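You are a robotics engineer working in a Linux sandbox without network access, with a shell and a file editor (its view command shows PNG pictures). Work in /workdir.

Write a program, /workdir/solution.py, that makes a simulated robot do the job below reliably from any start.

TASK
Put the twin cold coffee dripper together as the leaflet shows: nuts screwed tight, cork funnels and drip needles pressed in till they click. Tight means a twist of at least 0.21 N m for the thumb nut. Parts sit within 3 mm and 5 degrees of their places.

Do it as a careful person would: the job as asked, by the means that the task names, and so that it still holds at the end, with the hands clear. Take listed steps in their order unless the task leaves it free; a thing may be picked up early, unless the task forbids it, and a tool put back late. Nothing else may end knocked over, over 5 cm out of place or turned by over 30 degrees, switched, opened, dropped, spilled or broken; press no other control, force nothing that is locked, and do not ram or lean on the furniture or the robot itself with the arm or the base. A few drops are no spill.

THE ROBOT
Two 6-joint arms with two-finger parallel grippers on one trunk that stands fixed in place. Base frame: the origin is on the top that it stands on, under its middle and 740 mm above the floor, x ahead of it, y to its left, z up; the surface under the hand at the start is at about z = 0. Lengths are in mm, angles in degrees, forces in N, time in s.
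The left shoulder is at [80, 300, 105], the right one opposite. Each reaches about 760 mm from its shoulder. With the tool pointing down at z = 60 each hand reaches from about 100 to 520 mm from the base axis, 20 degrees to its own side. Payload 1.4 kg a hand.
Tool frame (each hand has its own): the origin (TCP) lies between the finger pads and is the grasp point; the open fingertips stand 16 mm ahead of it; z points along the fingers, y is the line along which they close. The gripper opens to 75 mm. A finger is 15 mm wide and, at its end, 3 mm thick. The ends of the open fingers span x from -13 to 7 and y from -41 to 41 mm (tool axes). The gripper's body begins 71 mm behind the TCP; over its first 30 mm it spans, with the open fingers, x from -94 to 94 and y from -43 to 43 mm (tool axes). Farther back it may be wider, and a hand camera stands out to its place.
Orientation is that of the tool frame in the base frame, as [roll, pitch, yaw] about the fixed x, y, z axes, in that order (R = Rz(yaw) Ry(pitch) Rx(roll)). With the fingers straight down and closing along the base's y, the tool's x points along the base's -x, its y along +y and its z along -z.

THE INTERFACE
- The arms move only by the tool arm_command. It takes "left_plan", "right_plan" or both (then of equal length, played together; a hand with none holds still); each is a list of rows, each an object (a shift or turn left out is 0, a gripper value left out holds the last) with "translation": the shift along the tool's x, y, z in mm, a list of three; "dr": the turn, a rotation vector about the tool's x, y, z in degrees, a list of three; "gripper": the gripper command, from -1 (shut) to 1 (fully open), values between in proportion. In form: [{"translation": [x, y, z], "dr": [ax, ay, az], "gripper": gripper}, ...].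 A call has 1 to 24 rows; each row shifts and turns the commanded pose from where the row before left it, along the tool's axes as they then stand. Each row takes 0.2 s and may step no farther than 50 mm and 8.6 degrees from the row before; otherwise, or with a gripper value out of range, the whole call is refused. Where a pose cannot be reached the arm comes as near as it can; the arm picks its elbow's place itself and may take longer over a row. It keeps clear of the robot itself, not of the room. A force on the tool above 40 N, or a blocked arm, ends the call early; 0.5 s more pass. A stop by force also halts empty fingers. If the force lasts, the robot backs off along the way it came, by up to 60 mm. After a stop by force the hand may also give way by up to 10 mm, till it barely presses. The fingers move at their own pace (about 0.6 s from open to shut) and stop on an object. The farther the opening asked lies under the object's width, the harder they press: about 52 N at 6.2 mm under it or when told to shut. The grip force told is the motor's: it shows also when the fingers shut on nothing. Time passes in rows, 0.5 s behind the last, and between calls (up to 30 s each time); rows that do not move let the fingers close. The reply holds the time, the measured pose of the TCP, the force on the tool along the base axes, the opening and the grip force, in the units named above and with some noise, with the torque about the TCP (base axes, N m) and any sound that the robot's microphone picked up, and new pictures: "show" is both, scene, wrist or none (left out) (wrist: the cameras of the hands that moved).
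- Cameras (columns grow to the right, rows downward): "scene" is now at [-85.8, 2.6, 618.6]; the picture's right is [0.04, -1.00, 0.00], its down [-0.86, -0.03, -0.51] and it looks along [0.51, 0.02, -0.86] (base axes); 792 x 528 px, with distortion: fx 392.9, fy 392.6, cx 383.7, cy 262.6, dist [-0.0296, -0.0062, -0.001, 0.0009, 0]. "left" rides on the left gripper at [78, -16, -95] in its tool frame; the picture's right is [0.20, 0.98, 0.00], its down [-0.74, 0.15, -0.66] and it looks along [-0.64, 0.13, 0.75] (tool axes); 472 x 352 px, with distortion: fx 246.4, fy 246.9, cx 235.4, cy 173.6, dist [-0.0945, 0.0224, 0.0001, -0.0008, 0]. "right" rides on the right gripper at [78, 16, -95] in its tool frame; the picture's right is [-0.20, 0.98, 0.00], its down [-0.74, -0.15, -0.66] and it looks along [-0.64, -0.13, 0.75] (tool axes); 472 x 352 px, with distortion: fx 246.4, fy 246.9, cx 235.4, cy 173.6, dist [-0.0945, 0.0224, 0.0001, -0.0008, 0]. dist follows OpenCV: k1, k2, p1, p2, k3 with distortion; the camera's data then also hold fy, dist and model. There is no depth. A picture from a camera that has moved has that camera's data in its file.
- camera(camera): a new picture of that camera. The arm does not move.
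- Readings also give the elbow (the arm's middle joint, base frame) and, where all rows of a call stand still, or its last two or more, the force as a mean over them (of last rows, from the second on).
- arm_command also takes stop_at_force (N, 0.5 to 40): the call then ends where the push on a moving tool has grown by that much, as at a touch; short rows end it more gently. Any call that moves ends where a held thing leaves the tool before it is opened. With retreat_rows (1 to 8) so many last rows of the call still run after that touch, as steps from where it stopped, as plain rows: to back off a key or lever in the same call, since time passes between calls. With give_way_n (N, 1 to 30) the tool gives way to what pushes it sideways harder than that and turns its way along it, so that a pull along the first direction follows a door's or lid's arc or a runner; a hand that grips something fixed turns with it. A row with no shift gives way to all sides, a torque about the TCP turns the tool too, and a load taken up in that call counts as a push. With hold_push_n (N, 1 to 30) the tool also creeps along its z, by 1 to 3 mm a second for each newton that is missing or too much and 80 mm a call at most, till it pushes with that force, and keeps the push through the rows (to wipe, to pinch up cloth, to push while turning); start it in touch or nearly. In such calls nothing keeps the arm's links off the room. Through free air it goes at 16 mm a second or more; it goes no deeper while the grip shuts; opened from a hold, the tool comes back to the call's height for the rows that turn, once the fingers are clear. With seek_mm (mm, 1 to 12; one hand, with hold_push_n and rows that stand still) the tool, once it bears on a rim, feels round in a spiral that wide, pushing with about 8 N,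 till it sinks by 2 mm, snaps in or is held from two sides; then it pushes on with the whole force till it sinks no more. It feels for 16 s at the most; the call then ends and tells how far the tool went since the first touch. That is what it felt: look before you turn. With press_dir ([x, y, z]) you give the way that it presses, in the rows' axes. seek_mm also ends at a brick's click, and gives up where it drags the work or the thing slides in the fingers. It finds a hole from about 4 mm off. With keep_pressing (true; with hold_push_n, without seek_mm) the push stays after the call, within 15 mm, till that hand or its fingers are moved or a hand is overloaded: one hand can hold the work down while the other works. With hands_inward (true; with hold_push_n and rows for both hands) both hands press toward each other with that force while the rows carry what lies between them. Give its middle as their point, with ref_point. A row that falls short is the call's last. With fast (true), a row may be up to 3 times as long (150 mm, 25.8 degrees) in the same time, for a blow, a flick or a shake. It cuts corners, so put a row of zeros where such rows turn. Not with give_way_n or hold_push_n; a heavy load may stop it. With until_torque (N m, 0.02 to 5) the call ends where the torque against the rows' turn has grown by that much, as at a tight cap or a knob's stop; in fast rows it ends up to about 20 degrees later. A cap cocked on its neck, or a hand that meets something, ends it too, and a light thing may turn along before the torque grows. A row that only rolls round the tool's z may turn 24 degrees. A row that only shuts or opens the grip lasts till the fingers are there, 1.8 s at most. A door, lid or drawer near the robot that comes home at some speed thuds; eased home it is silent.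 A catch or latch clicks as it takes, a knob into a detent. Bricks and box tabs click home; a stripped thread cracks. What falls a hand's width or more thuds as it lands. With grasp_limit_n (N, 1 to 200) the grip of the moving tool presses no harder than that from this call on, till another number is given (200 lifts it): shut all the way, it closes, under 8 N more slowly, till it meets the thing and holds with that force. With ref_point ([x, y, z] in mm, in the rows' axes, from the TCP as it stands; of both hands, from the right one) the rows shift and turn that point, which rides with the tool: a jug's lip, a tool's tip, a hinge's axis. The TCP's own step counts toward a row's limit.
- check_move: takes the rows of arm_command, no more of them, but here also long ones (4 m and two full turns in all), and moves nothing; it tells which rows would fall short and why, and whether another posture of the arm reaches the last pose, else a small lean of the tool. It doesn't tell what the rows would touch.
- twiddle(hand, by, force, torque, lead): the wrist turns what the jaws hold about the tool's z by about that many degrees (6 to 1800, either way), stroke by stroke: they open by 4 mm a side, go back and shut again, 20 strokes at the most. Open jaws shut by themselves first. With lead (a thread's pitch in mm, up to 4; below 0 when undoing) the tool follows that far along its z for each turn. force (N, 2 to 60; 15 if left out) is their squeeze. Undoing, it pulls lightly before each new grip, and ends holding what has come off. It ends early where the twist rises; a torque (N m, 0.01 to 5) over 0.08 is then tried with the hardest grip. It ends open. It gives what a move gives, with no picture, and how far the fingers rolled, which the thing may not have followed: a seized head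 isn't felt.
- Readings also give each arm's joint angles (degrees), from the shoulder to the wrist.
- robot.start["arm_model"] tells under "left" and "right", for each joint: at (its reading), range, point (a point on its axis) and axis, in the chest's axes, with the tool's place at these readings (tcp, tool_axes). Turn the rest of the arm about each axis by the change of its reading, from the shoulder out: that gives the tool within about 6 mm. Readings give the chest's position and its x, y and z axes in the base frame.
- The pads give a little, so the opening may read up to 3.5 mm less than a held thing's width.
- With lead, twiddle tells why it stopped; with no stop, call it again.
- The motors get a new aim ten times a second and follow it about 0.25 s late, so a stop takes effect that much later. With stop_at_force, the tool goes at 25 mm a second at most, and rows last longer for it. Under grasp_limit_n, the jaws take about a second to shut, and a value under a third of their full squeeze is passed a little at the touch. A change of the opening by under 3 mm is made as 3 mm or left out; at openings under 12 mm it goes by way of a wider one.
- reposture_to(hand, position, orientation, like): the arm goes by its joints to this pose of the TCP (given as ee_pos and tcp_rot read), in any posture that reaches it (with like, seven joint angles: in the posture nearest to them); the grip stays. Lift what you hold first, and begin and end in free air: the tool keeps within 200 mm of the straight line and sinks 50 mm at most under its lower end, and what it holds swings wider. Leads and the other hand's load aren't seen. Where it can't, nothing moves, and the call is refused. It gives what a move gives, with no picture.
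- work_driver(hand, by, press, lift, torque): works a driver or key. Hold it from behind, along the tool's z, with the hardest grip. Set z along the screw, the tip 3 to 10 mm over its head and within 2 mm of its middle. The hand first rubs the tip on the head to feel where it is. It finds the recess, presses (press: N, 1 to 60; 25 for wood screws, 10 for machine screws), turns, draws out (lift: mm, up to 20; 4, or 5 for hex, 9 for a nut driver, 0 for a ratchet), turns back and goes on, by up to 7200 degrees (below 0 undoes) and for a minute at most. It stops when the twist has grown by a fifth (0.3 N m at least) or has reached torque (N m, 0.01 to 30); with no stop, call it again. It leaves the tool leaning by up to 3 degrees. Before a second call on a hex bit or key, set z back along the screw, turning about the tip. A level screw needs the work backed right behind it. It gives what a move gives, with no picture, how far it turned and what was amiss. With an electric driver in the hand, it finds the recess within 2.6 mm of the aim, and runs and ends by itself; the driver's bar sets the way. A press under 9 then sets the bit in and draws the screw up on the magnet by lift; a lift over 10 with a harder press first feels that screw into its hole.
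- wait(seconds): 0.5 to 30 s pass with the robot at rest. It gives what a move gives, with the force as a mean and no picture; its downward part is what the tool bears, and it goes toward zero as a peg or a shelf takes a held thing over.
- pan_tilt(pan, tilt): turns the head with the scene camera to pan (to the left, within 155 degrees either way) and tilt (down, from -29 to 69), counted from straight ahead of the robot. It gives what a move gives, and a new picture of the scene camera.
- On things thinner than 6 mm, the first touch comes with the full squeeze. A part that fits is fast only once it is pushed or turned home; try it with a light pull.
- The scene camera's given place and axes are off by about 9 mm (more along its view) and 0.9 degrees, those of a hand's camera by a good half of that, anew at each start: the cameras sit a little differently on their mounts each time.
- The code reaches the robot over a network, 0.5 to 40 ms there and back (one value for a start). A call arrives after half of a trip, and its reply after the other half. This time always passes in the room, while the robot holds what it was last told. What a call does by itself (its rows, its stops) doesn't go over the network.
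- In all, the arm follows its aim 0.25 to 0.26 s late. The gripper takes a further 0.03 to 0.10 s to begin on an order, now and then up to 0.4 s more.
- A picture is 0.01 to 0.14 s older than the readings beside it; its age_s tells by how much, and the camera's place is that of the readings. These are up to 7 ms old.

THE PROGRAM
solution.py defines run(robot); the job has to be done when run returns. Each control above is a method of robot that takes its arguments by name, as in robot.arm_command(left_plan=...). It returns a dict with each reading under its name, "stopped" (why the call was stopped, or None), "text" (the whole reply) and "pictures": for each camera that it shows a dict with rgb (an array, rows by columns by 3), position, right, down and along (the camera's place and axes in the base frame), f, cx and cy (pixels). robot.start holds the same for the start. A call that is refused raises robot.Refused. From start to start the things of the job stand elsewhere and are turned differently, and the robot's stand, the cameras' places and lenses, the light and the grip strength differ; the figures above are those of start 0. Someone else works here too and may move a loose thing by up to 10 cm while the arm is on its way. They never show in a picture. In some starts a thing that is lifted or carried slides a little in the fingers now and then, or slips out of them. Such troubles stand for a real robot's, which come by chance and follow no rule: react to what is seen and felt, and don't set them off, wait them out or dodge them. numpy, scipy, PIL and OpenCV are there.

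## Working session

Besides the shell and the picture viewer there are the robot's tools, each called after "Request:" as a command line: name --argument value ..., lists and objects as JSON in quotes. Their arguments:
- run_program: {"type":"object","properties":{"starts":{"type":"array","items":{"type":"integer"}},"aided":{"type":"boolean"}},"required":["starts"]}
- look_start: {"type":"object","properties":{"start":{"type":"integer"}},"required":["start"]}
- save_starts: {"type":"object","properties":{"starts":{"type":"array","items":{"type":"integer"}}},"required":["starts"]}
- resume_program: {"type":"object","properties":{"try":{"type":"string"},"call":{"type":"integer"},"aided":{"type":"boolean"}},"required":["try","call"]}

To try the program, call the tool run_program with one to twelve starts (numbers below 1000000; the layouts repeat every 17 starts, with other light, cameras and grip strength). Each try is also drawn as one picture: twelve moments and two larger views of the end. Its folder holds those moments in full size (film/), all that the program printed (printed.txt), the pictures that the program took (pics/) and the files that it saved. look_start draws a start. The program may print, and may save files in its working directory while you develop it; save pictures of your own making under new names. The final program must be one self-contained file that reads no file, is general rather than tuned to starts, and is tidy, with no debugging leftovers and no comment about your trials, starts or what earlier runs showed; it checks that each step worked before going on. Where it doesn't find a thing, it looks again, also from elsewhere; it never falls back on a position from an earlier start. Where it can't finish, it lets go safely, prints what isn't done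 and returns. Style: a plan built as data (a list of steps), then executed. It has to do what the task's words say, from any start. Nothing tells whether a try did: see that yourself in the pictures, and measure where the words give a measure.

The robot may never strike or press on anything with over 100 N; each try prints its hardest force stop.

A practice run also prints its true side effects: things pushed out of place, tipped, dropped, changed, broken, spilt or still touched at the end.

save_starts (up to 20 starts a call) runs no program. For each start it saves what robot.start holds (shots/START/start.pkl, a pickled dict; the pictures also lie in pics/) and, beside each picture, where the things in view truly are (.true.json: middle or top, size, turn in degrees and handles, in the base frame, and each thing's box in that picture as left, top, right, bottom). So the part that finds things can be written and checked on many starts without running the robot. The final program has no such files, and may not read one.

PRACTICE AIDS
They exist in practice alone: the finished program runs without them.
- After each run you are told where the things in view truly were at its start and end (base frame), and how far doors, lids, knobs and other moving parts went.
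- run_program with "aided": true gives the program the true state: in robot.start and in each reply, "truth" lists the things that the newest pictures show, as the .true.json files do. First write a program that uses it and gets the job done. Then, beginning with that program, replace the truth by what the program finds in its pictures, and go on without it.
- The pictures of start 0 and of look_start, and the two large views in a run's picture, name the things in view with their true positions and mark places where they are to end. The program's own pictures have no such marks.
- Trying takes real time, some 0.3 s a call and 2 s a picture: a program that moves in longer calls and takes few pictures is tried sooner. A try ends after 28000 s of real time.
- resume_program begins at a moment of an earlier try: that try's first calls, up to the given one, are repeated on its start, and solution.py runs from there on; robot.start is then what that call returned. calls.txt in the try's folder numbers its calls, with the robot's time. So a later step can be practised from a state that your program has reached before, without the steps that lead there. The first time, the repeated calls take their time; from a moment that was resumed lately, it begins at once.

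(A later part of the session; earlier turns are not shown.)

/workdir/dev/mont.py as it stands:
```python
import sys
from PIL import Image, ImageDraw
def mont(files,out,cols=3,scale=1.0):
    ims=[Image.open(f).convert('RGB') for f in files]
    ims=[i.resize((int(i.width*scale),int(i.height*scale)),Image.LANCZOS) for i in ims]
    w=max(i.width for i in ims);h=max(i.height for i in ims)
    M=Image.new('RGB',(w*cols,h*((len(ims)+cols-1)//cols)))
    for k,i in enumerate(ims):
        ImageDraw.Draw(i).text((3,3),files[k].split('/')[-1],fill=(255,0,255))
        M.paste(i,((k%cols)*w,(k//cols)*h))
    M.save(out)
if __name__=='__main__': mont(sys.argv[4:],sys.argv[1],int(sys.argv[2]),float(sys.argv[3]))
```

```bash
cd /workdir; cat src/c_vision.py src/e_finding.py
```

```text
# ---------------------------------------------------------------------------
# Pictures, and fitting the edges of known shapes to them
# ---------------------------------------------------------------------------
class View:
    """One picture with the pose of the camera that took it, and what carried that camera."""

    def __init__(self, picture, carrier=None):
        self.rgb, self.carrier = picture["rgb"], carrier
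        self.pose = shift(*picture["position"])
        self.pose[:3, :3] = Rotation.from_matrix(np.c_[picture["right"], picture["down"], picture["along"]]).as_matrix()
        self.reading = self.pose  # what the carrier needs to tell where its camera was
        self.focal = np.array([picture["f"], picture.get("fy", picture["f"])])
        self.centre = np.array([picture["cx"], picture["cy"]])
        self.distortion = np.asarray(picture.get("dist", np.zeros(5)), float)
        self.masked = np.zeros(self.rgb.shape[:2], np.uint8)
        self.screen = np.zeros(4)  # a plane in the camera's frame, in front of which nothing is masked
        image = cv2.GaussianBlur(self.rgb.astype(np.float32), (0, 0), 0.6)
        self.take_edges(image, 10 / np.sqrt(cv2.GaussianBlur(image, (0, 0), 1.5) + 8))

    def take_edges(self, image, gain):
        """The gain evens out the picture's grain between light and shade."""
        self.gradient, self.gain = [cv2.Sobel(image, -1, dx, 1 - dx) / 8 for dx in (1, 0)], gain
        gx, gy = (gradient * gain for gradient in self.gradient)
        tensor = np.dstack([(gx * gx - gy * gy).mean(2), (2 * gx * gy).mean(2)])
        self.grain = tensor / (norm(tensor, axis=2, keepdims=True) + 4)  # edge directions, by twice their angle

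    def suited_to(self, kind):
        """This view, or for the glass flask one whose edges are mostly those of its green tint."""
        if kind != "flask":
            return self
        levels, view = 20 * np.sqrt(self.rgb.astype(np.float32) + 8), copy(self)
        green = cv2.GaussianBlur(levels @ np.float32([-0.5, 1, -0.5]), (0, 0), 1.0)
        green = cv2.GaussianBlur(np.clip(green - np.median(green), -4, 7), (0, 0), 1.2)
        image = np.dstack([8 * green, cv2.GaussianBlur(levels.mean(2), (0, 0), 0.6) / 2])
        view.take_edges(image, np.ones_like(image))
        return view

    @property
    def eye(self):
        return self.pose[:3, 3]

    def steepness(self, point):
        return (self.eye - point)[2] / norm(self.eye - point)

    def to_pixels(self, local):
        flat = local[..., :2] / np.maximum(local[..., 2:], 1e-3)
        x, y = flat[..., 0], flat[..., 1]
        r2 = np.minimum(x * x + y * y, 3)
        k1, k2, p1, p2 = self.distortion[:4]
        gain = 1 + r2 * (k1 + r2 * k2)
        bent = [x * gain + 2 * p1 * x * y + p2 * (r2 + 2 * x * x), y * gain + p1 * (r2 + 2 * y * y) + 2 * p2 * x * y]
        return np.stack(bent, -1) * self.focal + self.centre

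    def project(self, points):
        return self.to_pixels(apply(inv(self.pose), points))

    def on_level(self, pixels, z):
        """Where the rays through the pixels meet a level plane; NaN where they do not."""
        matrix = np.array([[self.focal[0], 0, self.centre[0]], [0, self.focal[1], self.centre[1]], [0, 0, 1]])
        flat = cv2.undistortPoints(np.asarray(pixels, float).reshape(-1, 1, 2), matrix, self.distortion)[:, 0]
        rays = np.c_[flat, np.ones(len(flat))] @ self.pose[:3, :3].T
        return self.eye + rays * ((z - self.eye[2]) / np.where(rays[:, 2] < -0.1, rays[:, 2], np.nan))[:, None]

    def pixel_grid(self, step):
        rows, columns = self.masked.shape
        return np.stack(np.meshgrid(np.arange(4, columns - 4, step), np.arange(4, rows - 4, step)), -1).reshape(-1, 2)

    def colours(self, things):
        """Lightness, red over green and green over blue as logarithms, counted from the table's own colour."""
        red, green, blue = cv2.split(np.log(cv2.GaussianBlur(self.rgb.astype(np.float32), (0, 0), 0.8) + 6))
        colours = np.dstack([(red + green + blue) / 3, red - green, green - blue])
        spots = self.on_level(self.pixel_grid(12), 0)
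        spots = spots[on_table(spots)]
        spots = spots[self.unhidden(spots, things)]
        seen = sample(colours, self.project(spots)) if len(spots) > 20 else colours[::12, ::12].reshape(-1, 3)
        greyest = seen[np.argsort(norm(seen[:, 1:], axis=1))[:int(0.7 * len(seen))]]
        return colours - np.median(seen[norm(seen[:, 1:] - np.median(greyest[:, 1:], 0), axis=1) < 0.08], 0)

    def spots(self, points):
        """The pixels of points, and which of them fall within the picture and not on a masked part of it."""
        local = apply(inv(self.pose), points)
        pixels = self.to_pixels(local)
        inside = (local[..., 2] > 20) & ((pixels > 3) & (pixels < np.array(self.rgb.shape[1::-1]) - 4)).all(-1)
        index = np.where(inside[..., None], pixels + 0.5, 0).astype(int)
        return pixels, inside & ((self.masked[index[..., 1], index[..., 0]] == 0) | (local @ self.screen[:3] + self.screen[3] > 0))

    def shows(self, points):
        return self.spots(points)[1]

    def unhidden(self, points, things):
        keep = self.shows(points)
        for thing in things:
            if keep.any() and thing.near_sight(points[keep], self.eye):
                keep[keep] = ~thing.hides(points[keep], self.eye)
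        return keep

    def mask_balls(self, balls):
        local = apply(inv(self.pose), balls[:, :3])
        around = np.array([[np.cos(a), np.sin(a), 0] for a in np.arange(0, 2 * np.pi, 0.5)])
        for centre, radius in zip(local, balls[:, 3]):
            if centre[2] > radius + 20:
                facing = Rotation.align_vectors(centre[None], UP[None])[0].apply(around)
                self.mask_hull(apply(self.pose, centre + radius * facing), 1)

    def mask_hull(self, points, margin):
        hull = cv2.convexHull(np.clip(self.project(points), -2e4, 2e4).round().astype(np.int32))
        cv2.fillConvexPoly(self.masked, hull, 1)
        cv2.polylines(self.masked, [hull], True, 1, 2 * margin + 1)

    def normals(self, points, directions):
        along = self.project(points + 0.2 * directions) - self.project(points)
        return along[..., ::-1] * [1, -1] / np.maximum(norm(along, axis=-1, keepdims=True), 1e-9)

    def contrast(self, pixels, normals, steps):
        """Strength of the edge across the normals at some steps along them, less what runs the other way."""
        pixels, normals = pixels[:, None], normals[:, None]
        gx, gy = (sample(image, pixels + normals * steps[:, None]) * sample(self.gain, pixels) for image in self.gradient)
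        nx, ny = normals[..., :1], normals[..., 1:]
        across, along = (np.sqrt((g * g).mean(-1)) for g in (gx * nx + gy * ny, gx * ny - gy * nx))
        return across - 0.5 * along

    def visible_edges(self, thing, others, pixel_spacing=3.0):
        spacing = np.clip(pixel_spacing * norm(thing.foot - self.eye) / self.focal[0], 1.0, 12.0)
        points, directions = thing.edges(self.eye, spacing)
        keep = self.unhidden(points, [other for other in others if other is not thing])
        return points[keep], directions[keep]

    def nearest_edges(self, points, normals, reach):
        """Offsets in pixels from the points to the nearest strong edges, and their strengths."""
        steps = np.arange(-reach - 0.5, reach + 0.6, 0.5)
        profile = self.contrast(self.project(points), normals, steps)
        peaks = (profile[:, 1:-1] >= profile[:, :-2]) & (profile[:, 1:-1] > profile[:, 2:])
        merit = peaks * np.minimum(profile[:, 1:-1], 12) * np.exp(-((steps[1:-1] / reach) ** 2))
        best, rows = merit.argmax(1) + 1, np.arange(len(points))
        before, top, after = (profile[rows, best + k] for k in (-1, 0, 1))
        offsets = steps[best] + 0.25 * (before - after) / np.minimum(before - 2 * top + after, -1e-6)
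        return np.clip(offsets, -reach, reach), np.where(merit.max(1) > 0, top, 0)

    def evidence(self, points, directions, reach):
        """Normal equations for a small motion of the points in the camera's frame."""
        if not len(points):
            return np.zeros((6, 6)), np.zeros(6)
        normals = self.normals(points, directions)
        offsets, strengths = self.nearest_edges(points, normals, reach)
        local = apply(inv(self.pose), points)
        pixels = self.to_pixels(local)
        slope = np.stack([((self.to_pixels(local + 0.01 * axis) - pixels) * normals).sum(1) / 0.01 for axis in np.eye(3)], 1)
        jacobian = np.c_[slope, np.radians(np.cross(local, slope))]
        weights = np.clip(strengths - FAINT_EDGE, 0, 3) / 3 / (1 + (offsets / max(0.4, reach / 3)) ** 2)
        return jacobian.T @ (jacobian * weights[:, None]), jacobian.T @ (weights * offsets)

    def agreement(self, thing, others, reach=1.0):
        """Share of the thing's visible edges that the picture bears out, and how many there are."""
        points, directions = self.visible_edges(thing, others)
        if not len(points):
            return 0.0, 0
        offsets, strengths = self.nearest_edges(points, self.normals(points, directions), reach + 1)
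        return float(np.mean((np.abs(offsets) < reach) & (strengths > 2 * FAINT_EDGE))), len(points)

    def alignment(self, points, normals, grain=None):
        """From -1 to 1, how well the picture's edges run across the normals at each of a stack of point sets."""
        pixels, shown = self.spots(points)
        return shown * (sample(self.grain if grain is None else grain, pixels) * doubled(normals)).sum(-1)

    def bears_out(self, thing, others):
        """From 0 to 1, how well a thing's edges match those of the picture in place and direction."""
        points, directions = self.visible_edges(thing, others)
        if not len(points):
            return 0.0
        return max(0.0, self.alignment(points, self.normals(points, directions)).mean()) * np.sqrt(self.agreement(thing, others)[0])

    def support(self, thing, others):
        """How many more points of a thing's edges the picture speaks for than against, allowing them a pixel's play."""
        points, directions = self.visible_edges(thing, others)
        normals, pixels = self.normals(points, directions), self.project(points)
        best = np.max([(sample(self.grain, pixels + step * normals) * doubled(normals)).sum(-1) for step in (-1.2, 0, 1.2)], 0)
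        return (np.clip(1.3 * best, -0.3, 1) - 0.4).sum()

    def rate(self, points, directions, frame, steps, blur):
        """How well edge points lie on the blurred edges of the picture after each of some steps for nudge() in a frame."""
        grain = cv2.GaussianBlur(self.grain * ((self.masked == 0) | (blur < 1.2))[..., None], (0, 0), blur)
        normals, local, rates = self.normals(points, directions), apply(inv(frame), points), []
        for some in np.array_split(steps, len(steps) // 200 + 1):
            turns = frame[:3, :3] @ Rotation.from_rotvec(some[:, 3:], degrees=True).as_matrix()
            moved = local @ turns.transpose(0, 2, 1) + apply(frame, some[:, :3])[:, None]
            rates.append(self.alignment(moved, normals, grain).sum(1))
        return np.concatenate(rates)


FAINT_EDGE = 0.7


def doubled(normals):
    return np.c_[normals[:, 0] ** 2 - normals[:, 1] ** 2, 2 * normals[:, 0] * normals[:, 1]]


def on_table(points):
    """Which points are over the part of the table that the arms can reach."""
    with np.errstate(invalid="ignore"):
        return (points[..., 0] > 0) & (points[..., 0] < 740) & (np.abs(points[..., 1]) < 820)


def sample(image, pixels):
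    flat = np.ascontiguousarray(pixels, np.float32).reshape(-1, 2)
    padded = np.resize(flat, (len(flat) // 1024 + 1, 1024, 2))
    values = cv2.remap(image, padded, None, cv2.INTER_LINEAR, borderMode=cv2.BORDER_REPLICATE)
    return values.reshape(padded.shape[0] * 1024, -1)[:len(flat)].reshape(pixels.shape[:-1] + image.shape[2:])


def adjust(pairs, others, assign, spread, reaches, start=None):
    """Fit parameters so that things lie on their edges in the pictures.

    pairs lists (view, thing); assign(values) sets the poses of both from the parameters,
    whose prior is zero with the given spread. Returns their values.
    """
    spread = np.asarray(spread, float)
    values = np.zeros(len(spread)) if start is None else np.array(start, float)

    def relative(trial):
        assign(trial)
        return inv([view.pose for view, thing in pairs]) @ [thing.pose for view, thing in pairs]

    for reach in reaches:
        back = inv(relative(values))
        motions = np.array([relative(values + 1e-3 * unit) @ back for unit in np.eye(len(values))])
        spin = np.degrees(motions[..., [2, 0, 1], [1, 2, 0]] - motions[..., [1, 2, 0], [2, 0, 1]]) / 2
        slopes = np.concatenate([motions[..., :3, 3], spin], -1) / 1e-3
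        assign(values)
        matrix, vector = np.diag(spread ** -2), -values * spread ** -2
        for k, (view, thing) in enumerate(pairs):
            information, pull = view.evidence(*view.visible_edges(thing, others), reach)
            matrix += slopes[:, k] @ information @ slopes[:, k].T
            vector += slopes[:, k] @ pull
        values = values + np.linalg.solve(matrix, vector)
    assign(values)
    return values


def best_step(views, things, others, frame, spread):
    """Search, from blurred to sharp, for the nudge() in a frame that puts the things' edges on those of the pictures."""
    edges = [np.vstack([np.hstack(view.visible_edges(thing, others, 5)) for thing in things]) for view in views]
    edges = [lines[::len(lines) // 350 + 1] for lines in edges]
    random, count = np.random.default_rng(0), min(2500, 12 ** np.count_nonzero(spread))
    steps = random.normal(size=(count, 6)) * spread
    for blur in (5, 4, 3, 2, 1.5, 1):
        rates = sum(view.rate(lines[:, :3], lines[:, 3:], frame, steps, blur) for view, lines in zip(views, edges))
        best = steps[np.argsort(-rates)[:10 + count // 100]]
        scatter = random.normal(size=(count // 4 + 30, len(best))) @ (best - best.mean(0)) * 0.6 / np.sqrt(len(best))
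        jitter = random.normal(size=scatter.shape) * spread * 0.02 * blur
        steps = np.vstack([best, best[random.integers(len(best), size=len(scatter))] + scatter + jitter])
    return best[0] * (rates.max() > 0)


def align(views, things, others, frame, spread, reaches=(3, 2, 1.5, 1.5), search=False):
    """Move things together onto their edges. The spread is that of shifts and turns in a frame; the step made there is returned."""
    poses, spread = [thing.pose for thing in things], np.asarray(spread, float)

    def assign(step):
        for thing, pose in zip(things, poses):
            thing.pose = frame @ nudge(step) @ inv(frame) @ pose

    start = best_step(views, things, others, frame, spread) if search else None
    return adjust([(view, thing) for view in views for thing in things], others, assign, np.maximum(spread, 1e-3), reaches, start)


# ---------------------------------------------------------------------------
# Finding things in a picture by their colour and their edges
# ---------------------------------------------------------------------------
def ring(radius, *heights):
    return np.array([(radius * np.cos(a), radius * np.sin(a), z) for z in heights for a in np.arange(0, 2 * np.pi, 0.9)])


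def strips(x, y, z):
    return np.array([(a, b, z) for a in (-x, x) for b in np.linspace(-y, y, 4)], float)


@dataclass(frozen=True)
class Look:
    """Points on a thing, and the colour that they show in the terms of View.colours()."""
    probes: np.ndarray
    colour: tuple
    spread: tuple
    brass: bool = False


BRASS_GLINT = (0.45, 0.08, 0.45), (0.25, 0.12, 0.25)
LOOKS = {
    "base": Look(strips(42, 132, 24), (-0.41, -0.01, -0.01), (0.15, 0.03, 0.03)),
    "shelf": Look(strips(24, 122, 10), (-0.38, 0.24, 0.17), (0.25, 0.07, 0.08)),
    "leg rack": Look(strips(28, 25, 18), (-0.20, 0.27, 0.44), (0.30, 0.06, 0.12)),
    "needle rack": Look(strips(9, 38, 24), (-0.17, 0.27, 0.43), (0.30, 0.06, 0.12)),
    "leg": Look(ring(4, 35, 95), (-1.05, 0.32, 0.30), (0.45, 0.09, 0.10)),
    "needle": Look(ring(2, 78), (-0.90, 1.17, 0.14), (0.50, 0.35, 0.20)),
    "tank": Look(ring(18, 25, 75), (-0.75, -0.33, -0.29), (0.35, 0.12, 0.12)),
    "cork": Look(ring(19, 15), (0.07, 0.235, 0.435), (0.25, 0.05, 0.07)),
    "filter": Look(ring(16, 3), (-0.30, 0.23, 0.82), (0.35, 0.07, 0.25), brass=True),
    "nut": Look(ring(8, 15), (-0.20, 0.22, 0.87), (0.55, 0.08, 0.22), brass=True),
    "lid": Look(ring(19, 15), (-0.88, 0.02, 0.0), (0.35, 0.05, 0.05)),
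    "cup": Look(ring(17, 30, 55), (-0.30, 0.008, 0.01), (0.70, 0.025, 0.035)),
    "flask": Look(ring(16, 12, 50), (-0.17, -0.038, 0.03), (0.25, 0.02, 0.025)),
}


def likeness(colours, kind):
    look = LOOKS[kind]
    shades = [(look.colour, look.spread)] + [BRASS_GLINT] * look.brass
    return np.exp(-0.5 * np.min([(((colours - np.float32(mean)) / np.float32(spread)) ** 2).sum(-1) for mean, spread in shades], 0))


def candidates(view, tint, kind, stance, places, tiles):
    """The best place in each tile of the picture for a thing in one stance, as (score, pose)."""
    probes = apply(stance, LOOKS[kind].probes)
    keep = np.flatnonzero(sum(sample(tint, view.project(places + probe)) for probe in probes[::3]) > 0.25 * len(probes[::3]))
    colour = sample(tint, view.project(places[keep, None] + probes)).mean(1)
    keep, colour = keep[colour > 0.3], colour[colour > 0.3]
    found = []
    for tile in np.unique(tiles[keep]):
        here = tiles[keep] == tile
        spots = places[keep[here]]
        middle = spots.mean(0)
        thing = Thing(kind, shift(*middle) @ stance)
        spacing = max(thing.shape.extent / 14, 4 * norm(middle - view.eye) / view.focal[0])
        points, directions = thing.edges(view.eye, spacing)
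        scores = view.alignment(points + (spots - middle)[:, None], view.normals(points, directions)).mean(1) * np.sqrt(colour[here])
        found.append((scores.max(), shift(*spots[scores.argmax()]) @ stance))
    return found


def credit_for(view, tint, thing, others):
    """From 0 to 1, how well a picture bears a thing out; None if too little of it shows."""
    probes = apply(thing.pose, LOOKS[thing.kind].probes)
    shown = view.unhidden(probes, others)
    if shown.mean() < 0.4 or len(view.visible_edges(thing, others)[0]) < 12:
        return None
    colour = sample(tint, view.project(probes[shown])).mean()
    return view.bears_out(thing, others) * max(colour, 0.12) ** 0.25  # in the hand's shadow the colour tells little


def opaque(things, but=None):
    return [thing for thing in things if thing is not but and not thing.shape.clear]


def refit(view, tint, thing, others, spread=4.0):
    """Move a thing onto its edges, keeping its level, and tell its credit."""
    others, level = opaque(others, thing), thing.foot[2]
    if credit_for(view, tint, thing, others) is None:
        return None
    align([view], [thing], others, shift(*thing.middle), [spread, spread, min(spread * thing.shape.extent / 60, 5), 0, 0, 3 * thing.directed],
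          (4, 3, 2, 1.5), search=spread > 4)
    credit, sight = credit_for(view, tint, thing, others), thing.middle - view.eye
    thing.pose = shift(*(level - thing.foot[2]) * np.r_[sight[:2] / min(sight[2], -0.5 * norm(sight)), 1]) @ thing.pose
    return credit


def find(view, colours, kind, stances, wanted, others, most=6):
    """Things of a kind that the picture shows with their middles where wanted() holds, best first, as (credit, thing)."""
    view, tint = view.suited_to(kind), likeness(colours, kind)
    pixels = view.pixel_grid(2)
    pixels = pixels[sample(cv2.dilate(tint, np.ones((15, 15))), pixels) > 0.2]
    found, levels = [], {}
    for stance in stances if len(pixels) else ():
        middle = apply(stance, LOOKS[kind].probes.mean(0)).round()
        if middle[2] not in levels:
            middles = view.on_level(pixels, middle[2])
            keep = on_table(middles)
            keep[keep] = wanted(middles[keep]) & view.shows(middles[keep])
            levels[middle[2]] = middles[keep], (pixels[keep] // 48) @ [1, 100]
        middles, tiles = levels[middle[2]]
        found += candidates(view, tint, kind, stance, middles - middle, tiles)
    things = []
    for score, pose in sorted(found, key=lambda item: -item[0]):
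        if len(things) < most and all(norm(pose[:3, 3] - thing.foot) > 15 for thing in things):
            things.append(Thing(kind, pose))
    return sorted([(refit(view, tint, thing, others) or 0.0, thing) for thing in things], key=lambda item: -item[0])


def pinpoint(views, thing, others):
    """The pose of a thing in terms of the arm that took some pictures of it, whose idea of the table's level may be off."""
    seen = copy(thing)
    align([view.suited_to(thing.kind) for view in views], [seen], [other for other in others if other is not thing],
          shift(*thing.middle), [3, 3, 1.2, 0, 0, 2 * thing.directed], (4, 3, 2, 1.5))
    DEV("pinpoint", seen.foot - thing.foot)
    return seen.pose


# ---------------------------------------------------------------------------
# Things that have fallen, or have slid between the fingers
# ---------------------------------------------------------------------------
FALLEN_TILTS = {"flask": (90,), "leg": (90,), "nut": (90,), "cup": (74, 90), "filter": (107,), "tank": (90,), "needle": (91.5,)}


def resting(kind, tilt, yaw, level=0.0):
    """The pose of a thing that rests on a level, with its middle over the origin."""
    thing = Thing(kind, turn(Z, yaw) @ turn(X, tilt))
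    return shift(*-thing.middle[:2], level - apply(thing.pose, thing.shape.surface)[:, 2].min() * (tilt > 0)) @ thing.pose


def all_stances(kind, level):
    """The ways in which a thing may have come to rest."""
    shape = SHAPES[kind]
    step = 5 if shape.extent > 100 else 10
    return ([resting(kind, 0, yaw, level) for yaw in range(0, 1 if shape.round else 180, step)]
            + [resting(kind, tilt, yaw, level) for tilt in FALLEN_TILTS.get(kind, ()) for yaw in range(0, 360, step)])


def closed_end(view, thing):
    """Above zero where a glass vessel is more tinted at its foot, as it is by its bottom, than at its mouth."""
    discs = [apply(thing.pose, np.vstack([ring(radius, z) for radius in (5, 10, 15, 19)])) for z in (1, thing.shape.height - 1)]
    if not all(view.shows(disc).mean() > 0.5 for disc in discs):
        return 0.0
    colours, tint = view.colours([])[..., 1:], np.array(LOOKS[thing.kind].colour[1:])
    foot, mouth = (np.median(sample(colours, view.project(disc[view.shows(disc)])) @ tint) / (tint @ tint) for disc in discs)
    return foot - mouth


def fit_freely(views, thing, others):
    """A copy of a thing in the pose that fits some pictures best: tilted as it is thought to be, unless it clearly is not."""
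    views, frame, trials = [view.suited_to(thing.kind) for view in views], shift(*thing.middle), []
    for yaw in (0,) if thing.upright else (0, 180):  # a lying thing may be the other way round
        for spread, trust in ([4, 4, 1.5, 0, 0, 4 * thing.directed], 1.15), ([4, 4, 4, 4, 4, 4], 1), ([7, 7, 8, 12, 12, 6], 1):
            trial = Thing(thing.kind, frame @ turn(Z, yaw) @ inv(frame) @ thing.pose)
            align(views, [trial], others, frame, np.minimum(spread, 700 / thing.shape.extent), (4, 3, 2, 1.5), search=True)
            supports = [view.support(trial, others) + 40 * trial.shape.clear * closed_end(view, trial) for view in views]
            trials.append((trust * (sum(supports) + 40), trial))
            DEV("free", yaw, trial.middle, tilt_of(trial.pose), supports)
    return max(trials, key=lambda trial: trial[0])[1]


def overall_credit(views, thing, others):
    credits = [credit_for(view.suited_to(thing.kind), likeness(view.colours(others), thing.kind), thing, opaque(others)) for view in views]
    return np.mean([credit for credit in credits if credit is not None] or [0.0])


def find_slide(view, thing, pads, others):
    """A copy of a held thing where it would be had it slid down or swung between the pads, and what speaks for that."""
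    view, axis, across = view.suited_to(thing.kind), thing.pose[:3, 2], pads[:3, 1]
    frame = shift(*pads[:3, 3])
    frame[:3, :3] = Rotation.from_matrix(np.c_[np.cross(across, axis), across, axis]).as_matrix()
    reach = min(34, thing.shape.height + 6 - (pads[:3, 3] - thing.foot) @ axis)
    steps = np.array([(aside, 0, -down, 0, swing, 0) for aside in (-2, 0, 2) for down in np.arange(-4, max(reach, 4)) for swing in range(-14, 15, 2)])
    rates = view.rate(*thing.edges(view.eye, np.clip(thing.shape.extent / 50, 1.2, 3)), frame, steps, 1.0)

    def slight(step):
        return (np.abs(step[..., 2]) < 2.8) & (np.abs(step[..., 4]) < 3.5)

    def fitted(choice):
        start = steps[np.where(choice, rates, -np.inf).argmax()]
        choice &= norm((steps - start) / [5, 1, 3, 1, 5, 1], axis=1) > 1
        trial = Thing(thing.kind, frame @ nudge(start) @ inv(frame) @ thing.pose)
        step = start + align([view], [trial], others, frame, [0.6, 0.5, 0.6, 0.5, 1, 0.5], (2, 1.5))
        return view.support(trial, others), step, trial

    steady, others_left = fitted(slight(steps)), ~slight(steps)
    support, step, slid = max((fitted(others_left) for _ in range(3)), key=lambda fit: fit[0])
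    DEV("inhand", steady[1], steady[0], step, support)
    return slid, 0.0 if slight(step) else support - steady[0]
```

```bash
cd /workdir; for f in runs/047*/log.txt; do echo == $f; grep -A1 "^examined" $f | grep -v "^--" | paste - - | sed 's/  */ /g' | cut -c1-220; done; python3 dev/mont.py /tmp/m.jpg 2 0.7 runs/047_start20/v061* runs/047_start20/v062*
```

```text
== runs/047_start17/log.txt
== runs/047_start18/log.txt
examined flask [374.06 22.84 55. ] [374.89 25.68 55.26] 0.0 0.32	 truth flask [369.0, 19.0, 58.0] [18.0, 97.0] tilt 6 yaw 152.0 | believed-true [5.89 6.68] 1.3 tilt 0.0
== runs/047_start19/log.txt
examined flask [377.85 117.85 55. ] [378.18 117.6 54.93] 0.0 0.46	 truth flask [370.0, 120.0, 55.0] [19.0, 91.0] tilt 0 yaw 122.0 | believed-true [ 8.18 -2.4 ] -0.1 tilt 0.0
== runs/047_start20/log.txt
examined flask [364.2 314.23 55. ] [364.35 314.6 54.75] 0.0 0.41	 truth flask [370.0, 320.0, 55.0] [19.0, 91.0] tilt 0 yaw -138.0 | believed-true [-5.65 -5.4 ] -0.3 tilt 0.0
examined flask [364.74 214.23 55. ] [363.3 214.47 54.83] 0.0 0.31	 truth flask [369.0, 220.0, 55.0] [19.0, 91.0] tilt 0 yaw 62.0 | believed-true [-5.7 -5.53] -0.2 tilt 0.0
examined cork [364.2 314.23 98. ] [364.49 314.38 93.22] 0.0 0.81	 truth cork [370.0, 320.0, 93.0] [85.0, 101.0] tilt 0 yaw 100.0 | believed-true [-5.51 -5.62] 0.2 tilt 0.0
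examined cork [364.74 214.23 98. ] [363.84 214.51 93. ] 0.0 0.79	 truth cork [370.0, 320.0, 92.0] [84.0, 100.0] tilt 0 yaw 100.0 | believed-true [ -6.16 -105.49] 1.0 tilt 0.0
examined leg [363.85 379.23 80. ] [363.93 379.56 80.44] 0.0 0.45	 truth leg [370.0, 385.0, 80.0] [8.0, 152.0] tilt 0 yaw -90.0 | believed-true [-6.07 -5.44] 0.4 tilt 0.0
examined leg [363.95 381.67 80. ] [363.77 379.45 80.75] 0.0 0.44	 truth leg [370.0, 385.0, 80.0] [8.0, 152.0] tilt 0 yaw -90.0 | believed-true [-6.23 -5.55] 0.8 tilt 0.0
examined leg [589.52 118.18 7.8 ] [571.86 127.27 4.28] 90.0 0.35	 truth leg [490.0, 220.0, 76.0] [4.0, 148.0] tilt 0 yaw -90.0 | believed-true [ 81.86 -92.73] 0.3 tilt 90.0
examined leg [348.77 369.03 96. ] [359.07 377.63 88.57] 2.82 0.32	 truth leg [370.0, 385.0, 80.0] [8.0, 152.0] tilt 0 yaw -90.0 | believed-true [-10.93 -7.37] 8.7 tilt 2.8
examined leg [591.22 144.9 7.8 ] [573.01 143.48 18.94] 92.37 0.51	 truth leg [490.0, 220.0, 76.0] [4.0, 148.0] tilt 0 yaw -90.0 | believed-true [ 83.01 -76.52] 17.9 tilt 92.4
== runs/047_start21/log.txt
== runs/047_start22/log.txt
examined flask [372.43 330.33 55. ] [373.42 331.25 54.89] 0.0 0.43	 truth flask [371.0, 321.0, 55.0] [19.0, 91.0] tilt 0 yaw 150.0 | believed-true [ 2.42 10.25] -0.1 tilt 0.0
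examined flask [372.94 230.34 55. ] [375.16 230.19 55.11] 0.0 0.33	 truth flask [369.0, 220.0, 58.0] [18.0, 97.0] tilt 6 yaw 20.0 | believed-true [ 6.16 10.19] 1.1 tilt 0.0
examined cork [372.43 330.33 98. ] [373.32 330.51 93.08] 0.0 0.8	 truth cork [371.0, 320.0, 93.0] [85.0, 101.0] tilt 0 yaw 175.0 | believed-true [ 2.32 10.51] 0.1 tilt 0.0
examined cork [372.94 230.34 98. ] [376.15 231.2 95.71] 0.0 0.77	 truth cork [371.0, 321.0, 92.0] [84.0, 100.0] tilt 0 yaw 175.0 | believed-true [ 5.15 -89.8 ] 3.7 tilt 0.0
examined leg [372.11 395.33 80. ] [371.29 395.03 80.43] 0.0 0.48	 truth leg [370.0, 385.0, 80.0] [8.0, 152.0] tilt 0 yaw -90.0 | believed-true [ 1.29 10.03] 0.4 tilt 0.0
examined leg [371.56 396.73 80. ] [371.4 395.06 80.14] 0.0 0.5	 truth leg [370.0, 385.0, 80.0] [8.0, 152.0] tilt 0 yaw -90.0 | believed-true [ 1.4 10.06] 0.1 tilt 0.0
examined leg [372.11 395.33 80. ] [372.03 394.92 79.34] 0.0 0.5	 truth leg [370.0, 385.0, 80.0] [8.0, 152.0] tilt 0 yaw -90.0 | believed-true [2.03 9.92] -0.7 tilt 0.0
examined leg [373.26 165.34 80. ] [373.47 165.37 79.89] 0.0 0.4	 truth leg [370.0, 155.0, 80.0] [8.0, 152.0] tilt 0 yaw 90.0 | believed-true [ 3.47 10.37] -0.1 tilt 0.0
examined leg [581.08 122.27 7.8 ] [575.55 142.71 9.24] 90.0 0.27	 truth leg [370.0, 155.0, 80.0] [8.0, 152.0] tilt 0 yaw 90.0 | believed-true [205.55 -12.29] 1.2 tilt 90.0
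examined leg [608.77 135.66 7.8 ] [592.23 132.35 7.99] 85.74 0.15	 truth leg [370.0, 155.0, 80.0] [8.0, 152.0] tilt 0 yaw 90.0 | believed-true [222.23 -22.65] -5.4 tilt 85.7
examined leg [373.23 165.33 80. ] [372.95 164.53 79.73] 0.0 0.41	 truth leg [370.0, 155.0, 80.0] [8.0, 152.0] tilt 0 yaw 90.0 | believed-true [2.95 9.53] -0.3 tilt 0.0
examined leg [394.35 170.67 72. ] [375.08 162.26 79.65] 3.38 0.5	 truth leg [370.0, 155.0, 80.0] [8.0, 152.0] tilt 0 yaw 90.0 | believed-true [5.08 7.26] -0.2 tilt 3.4
examined leg [373.26 165.34 80. ] [373.39 165.35 79.79] 0.0 0.4	 truth leg [370.0, 155.0, 80.0] [8.0, 152.0] tilt 0 yaw -90.0 | believed-true [ 3.39 10.35] -0.2 tilt 0.0
examined leg [580.94 131.31 7.8 ] [575.46 149.75 11.54] 90.0 0.27	 truth leg [377.0, 158.0, 84.0] [9.0, 159.0] tilt 6 yaw -90.0 | believed-true [198.46 -8.25] 2.5 tilt 90.0
examined leg [373.16 165.18 80. ] [379.86 167.82 84.56] 6.18 0.58	 truth leg [377.0, 158.0, 84.0] [9.0, 159.0] tilt 6 yaw -90.0 | believed-true [2.86 9.82] 4.0 tilt 6.2
examined leg [373.26 165.34 80. ] [373.54 165.1 79.69] 0.0 0.37	 truth leg [371.0, 155.0, 80.0] [8.0, 152.0] tilt 0 yaw -90.0 | believed-true [ 2.54 10.1 ] -0.3 tilt 0.0
examined leg [374.89 165.45 80. ] [373.59 164.33 80.05] 0.0 0.43	 truth leg [371.0, 155.0, 80.0] [8.0, 152.0] tilt 0 yaw -90.0 | believed-true [2.59 9.33] 0.1 tilt 0.0
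examined leg [361.3 161.37 96. ] [373.11 165.17 80.67] 0.76 0.4	 truth leg [371.0, 155.0, 80.0] [8.0, 152.0] tilt 0 yaw -90.0 | believed-true [ 2.11 10.17] 0.7 tilt 0.8
examined leg [576.3 184.78 7.8 ] [575.94 171.53 5.39] 99.81 0.35	 truth leg [371.0, 155.0, 80.0] [8.0, 152.0] tilt 0 yaw -90.0 | believed-true [204.94 16.53] 9.7 tilt 99.8
== runs/047_start23/log.txt
examined flask [ 371.11 -177.46 55. ] [ 370.82 -177.93 54.94] 0.0 0.37	 truth flask [370.0, -180.0, 55.0] [19.0, 91.0] tilt 0 yaw 121.0 | believed-true [0.82 2.07] -0.1 tilt 0.0
examined flask [ 370.42 -277.46 55. ] [ 370.12 -277.26 53.97] 0.0 0.38	 truth flask [369.0, -279.0, 55.0] [19.0, 91.0] tilt 0 yaw -78.0 | believed-true [1.12 1.74] -1.0 tilt 0.0
examined cork [ 371.11 -177.46 98. ] [ 370.79 -177.95 93.59] 0.0 0.79	 truth cork [181.0, 64.0, 8.0] [0.0, 16.0] tilt 0 yaw -128.0 | believed-true [ 189.79 -241.95] 85.6 tilt 0.0
examined cork [ 370.42 -277.46 98. ] [ 369.69 -276.85 93.25] 0.0 0.88	 truth cork [369.0, -279.0, 93.0] [85.0, 101.0] tilt 0 yaw 166.0 | believed-true [0.69 2.15] 0.3 tilt 0.0
examined leg [ 371.55 -112.46 80. ] [ 371.76 -112.16 80.06] 0.0 0.38	 truth leg [370.0, -115.0, 80.0] [8.0, 152.0] tilt 0 yaw -90.0 | believed-true [1.76 2.84] 0.1 tilt 0.0
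examined leg [ 371.26 -113.89 80. ] [ 370.08 -112.88 81.33] 0.0 0.41	 truth leg [370.0, -115.0, 80.0] [8.0, 152.0] tilt 0 yaw -90.0 | believed-true [0.08 2.12] 1.3 tilt 0.0
examined leg [ 356.59 -109.56 96. ] [ 372.99 -110.5 81.99] 4.66 0.4	 truth leg [370.0, -115.0, 80.0] [8.0, 152.0] tilt 0 yaw -90.0 | believed-true [2.99 4.5 ] 2.2 tilt 4.7
examined leg [ 340.89 -107.39 72. ] [ 342.82 -129.3 66.49] 2.81 0.11	 truth leg [370.0, -115.0, 80.0] [8.0, 152.0] tilt 0 yaw -90.0 | believed-true [-27.18 -14.3 ] -13.4 tilt 2.8
examined leg [ 605.03 -336.87 7.8 ] [ 573.91 -357.33 -12.32] 96.42 0.23	 truth leg [490.0, -180.0, 76.0] [4.0, 148.0] tilt 0 yaw -90.0 | believed-true [ 83.91 -177.33] -8.3 tilt 96.4
examined leg [ 603.62 -357.18 7.8 ] [ 614.09 -345.06 11.73] 90.0 0.08	 truth leg [490.0, -180.0, 76.0] [4.0, 148.0] tilt 0 yaw -90.0 | believed-true [ 124.09 -165.06] 7.7 tilt 90.0
examined leg [304.03 -19.42 72. ] [312.49 -17.14 71.21] 0.0 0.16	 truth leg [346.0, -23.0, 28.0] [0.0, 56.0] tilt 90 yaw -91.0 | believed-true [-33.51 5.86] -0.8 tilt 0.0
== runs/047_start24/log.txt
examined flask [371.42 217.46 55. ] [373.47 217.79 55.92] 0.0 0.41	 truth flask [369.0, 220.0, 58.0] [18.0, 97.0] tilt 6 yaw 38.0 | believed-true [ 4.47 -2.21] 1.9 tilt 0.0
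examined flask [370.72 117.47 55. ] [369.85 118.5 54.61] 0.0 0.34	 truth flask [369.0, 121.0, 55.0] [19.0, 91.0] tilt 0 yaw 153.0 | believed-true [ 0.85 -2.5 ] -0.4 tilt 0.0
examined cork [371.42 217.46 98. ] [375.45 217.39 95.83] 0.0 0.67	 truth cork [363.0, 374.0, 8.0] [0.0, 16.0] tilt 0 yaw 101.0 | believed-true [ 12.45 -156.61] 87.8 tilt 0.0
examined cork [370.72 117.47 98. ] [369.9 118.44 93.1 ] 0.0 0.85	 truth cork [369.0, 121.0, 93.0] [85.0, 101.0] tilt 0 yaw 81.0 | believed-true [ 0.9 -2.56] 0.1 tilt 0.0
examined leg [371.87 282.46 80. ] [372.63 282.62 78.54] 0.0 0.51	 truth leg [370.0, 285.0, 80.0] [8.0, 152.0] tilt 0 yaw -90.0 | believed-true [ 2.63 -2.38] -1.5 tilt 0.0
examined leg [370.26 52.47 80. ] [370.54 51.95 80.23] 0.0 0.41	 truth leg [370.0, 55.0, 80.0] [8.0, 152.0] tilt 0 yaw -90.0 | believed-true [ 0.54 -3.05] 0.2 tilt 0.0
examined leg [577.87 79.49 7.8 ] [572.69 79.48 6.97] 90.0 0.25	 truth leg [370.0, 55.0, 80.0] [8.0, 152.0] tilt 0 yaw -90.0 | believed-true [202.69 24.48] -1.0 tilt 90.0
examined leg [577.36 17.35 7.8 ] [572.08 13.45 6.17] 90.0 0.3	 truth leg [370.0, 55.0, 80.0] [8.0, 152.0] tilt 0 yaw -90.0 | believed-true [202.08 -41.55] -1.8 tilt 90.0
examined leg [377.49 53.39 72. ] [370.4 51.82 80.06] 0.0 0.47	 truth leg [370.0, 55.0, 80.0] [8.0, 152.0] tilt 0 yaw -90.0 | believed-true [ 0.4 -3.18] 0.1 tilt 0.0
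examined leg [356.39 273.61 96. ] [344.96 281.14 99.4 ] 0.0 0.3	 truth leg [370.0, 285.0, 80.0] [8.0, 152.0] tilt 0 yaw -90.0 | believed-true [-25.04 -3.86] 19.4 tilt 0.0
examined leg [370.54 44.36 96. ] [372.66 44.28 91.92] 0.0 0.18	 truth leg [370.0, 55.0, 80.0] [8.0, 152.0] tilt 0 yaw -90.0 | believed-true [ 2.66 -10.72] 11.9 tilt 0.0
examined leg [556.11 14.71 7.8 ] [570.03 15.56 11.85] 87.54 0.03	 truth leg [370.0, 55.0, 80.0] [8.0, 152.0] tilt 0 yaw -90.0 | believed-true [200.03 -39.44] 0.8 tilt 87.5
examined leg [359.27 69.94 96. ] [353.46 71.74 99.1 ] 0.0 0.14	 truth leg [377.0, 56.0, 80.0] [8.0, 152.0] tilt 0 yaw -88.0 | believed-true [-23.54 15.74] 19.1 tilt 0.0
examined leg [348.88 41.94 96. ] [366.51 53.83 83.91] 7.34 0.15	 truth leg [377.0, 56.0, 80.0] [8.0, 152.0] tilt 0 yaw -88.0 | believed-true [-10.49 -2.17] 4.5 tilt 7.3
examined leg [386.02 61.26 96. ] [373.95 59.39 93.18] 0.0 0.13	 truth leg [377.0, 56.0, 80.0] [8.0, 152.0] tilt 0 yaw -88.0 | believed-true [-3.05 3.39] 13.2 tilt 0.0
== runs/047_start25/log.txt
== runs/047_start26/log.txt
```

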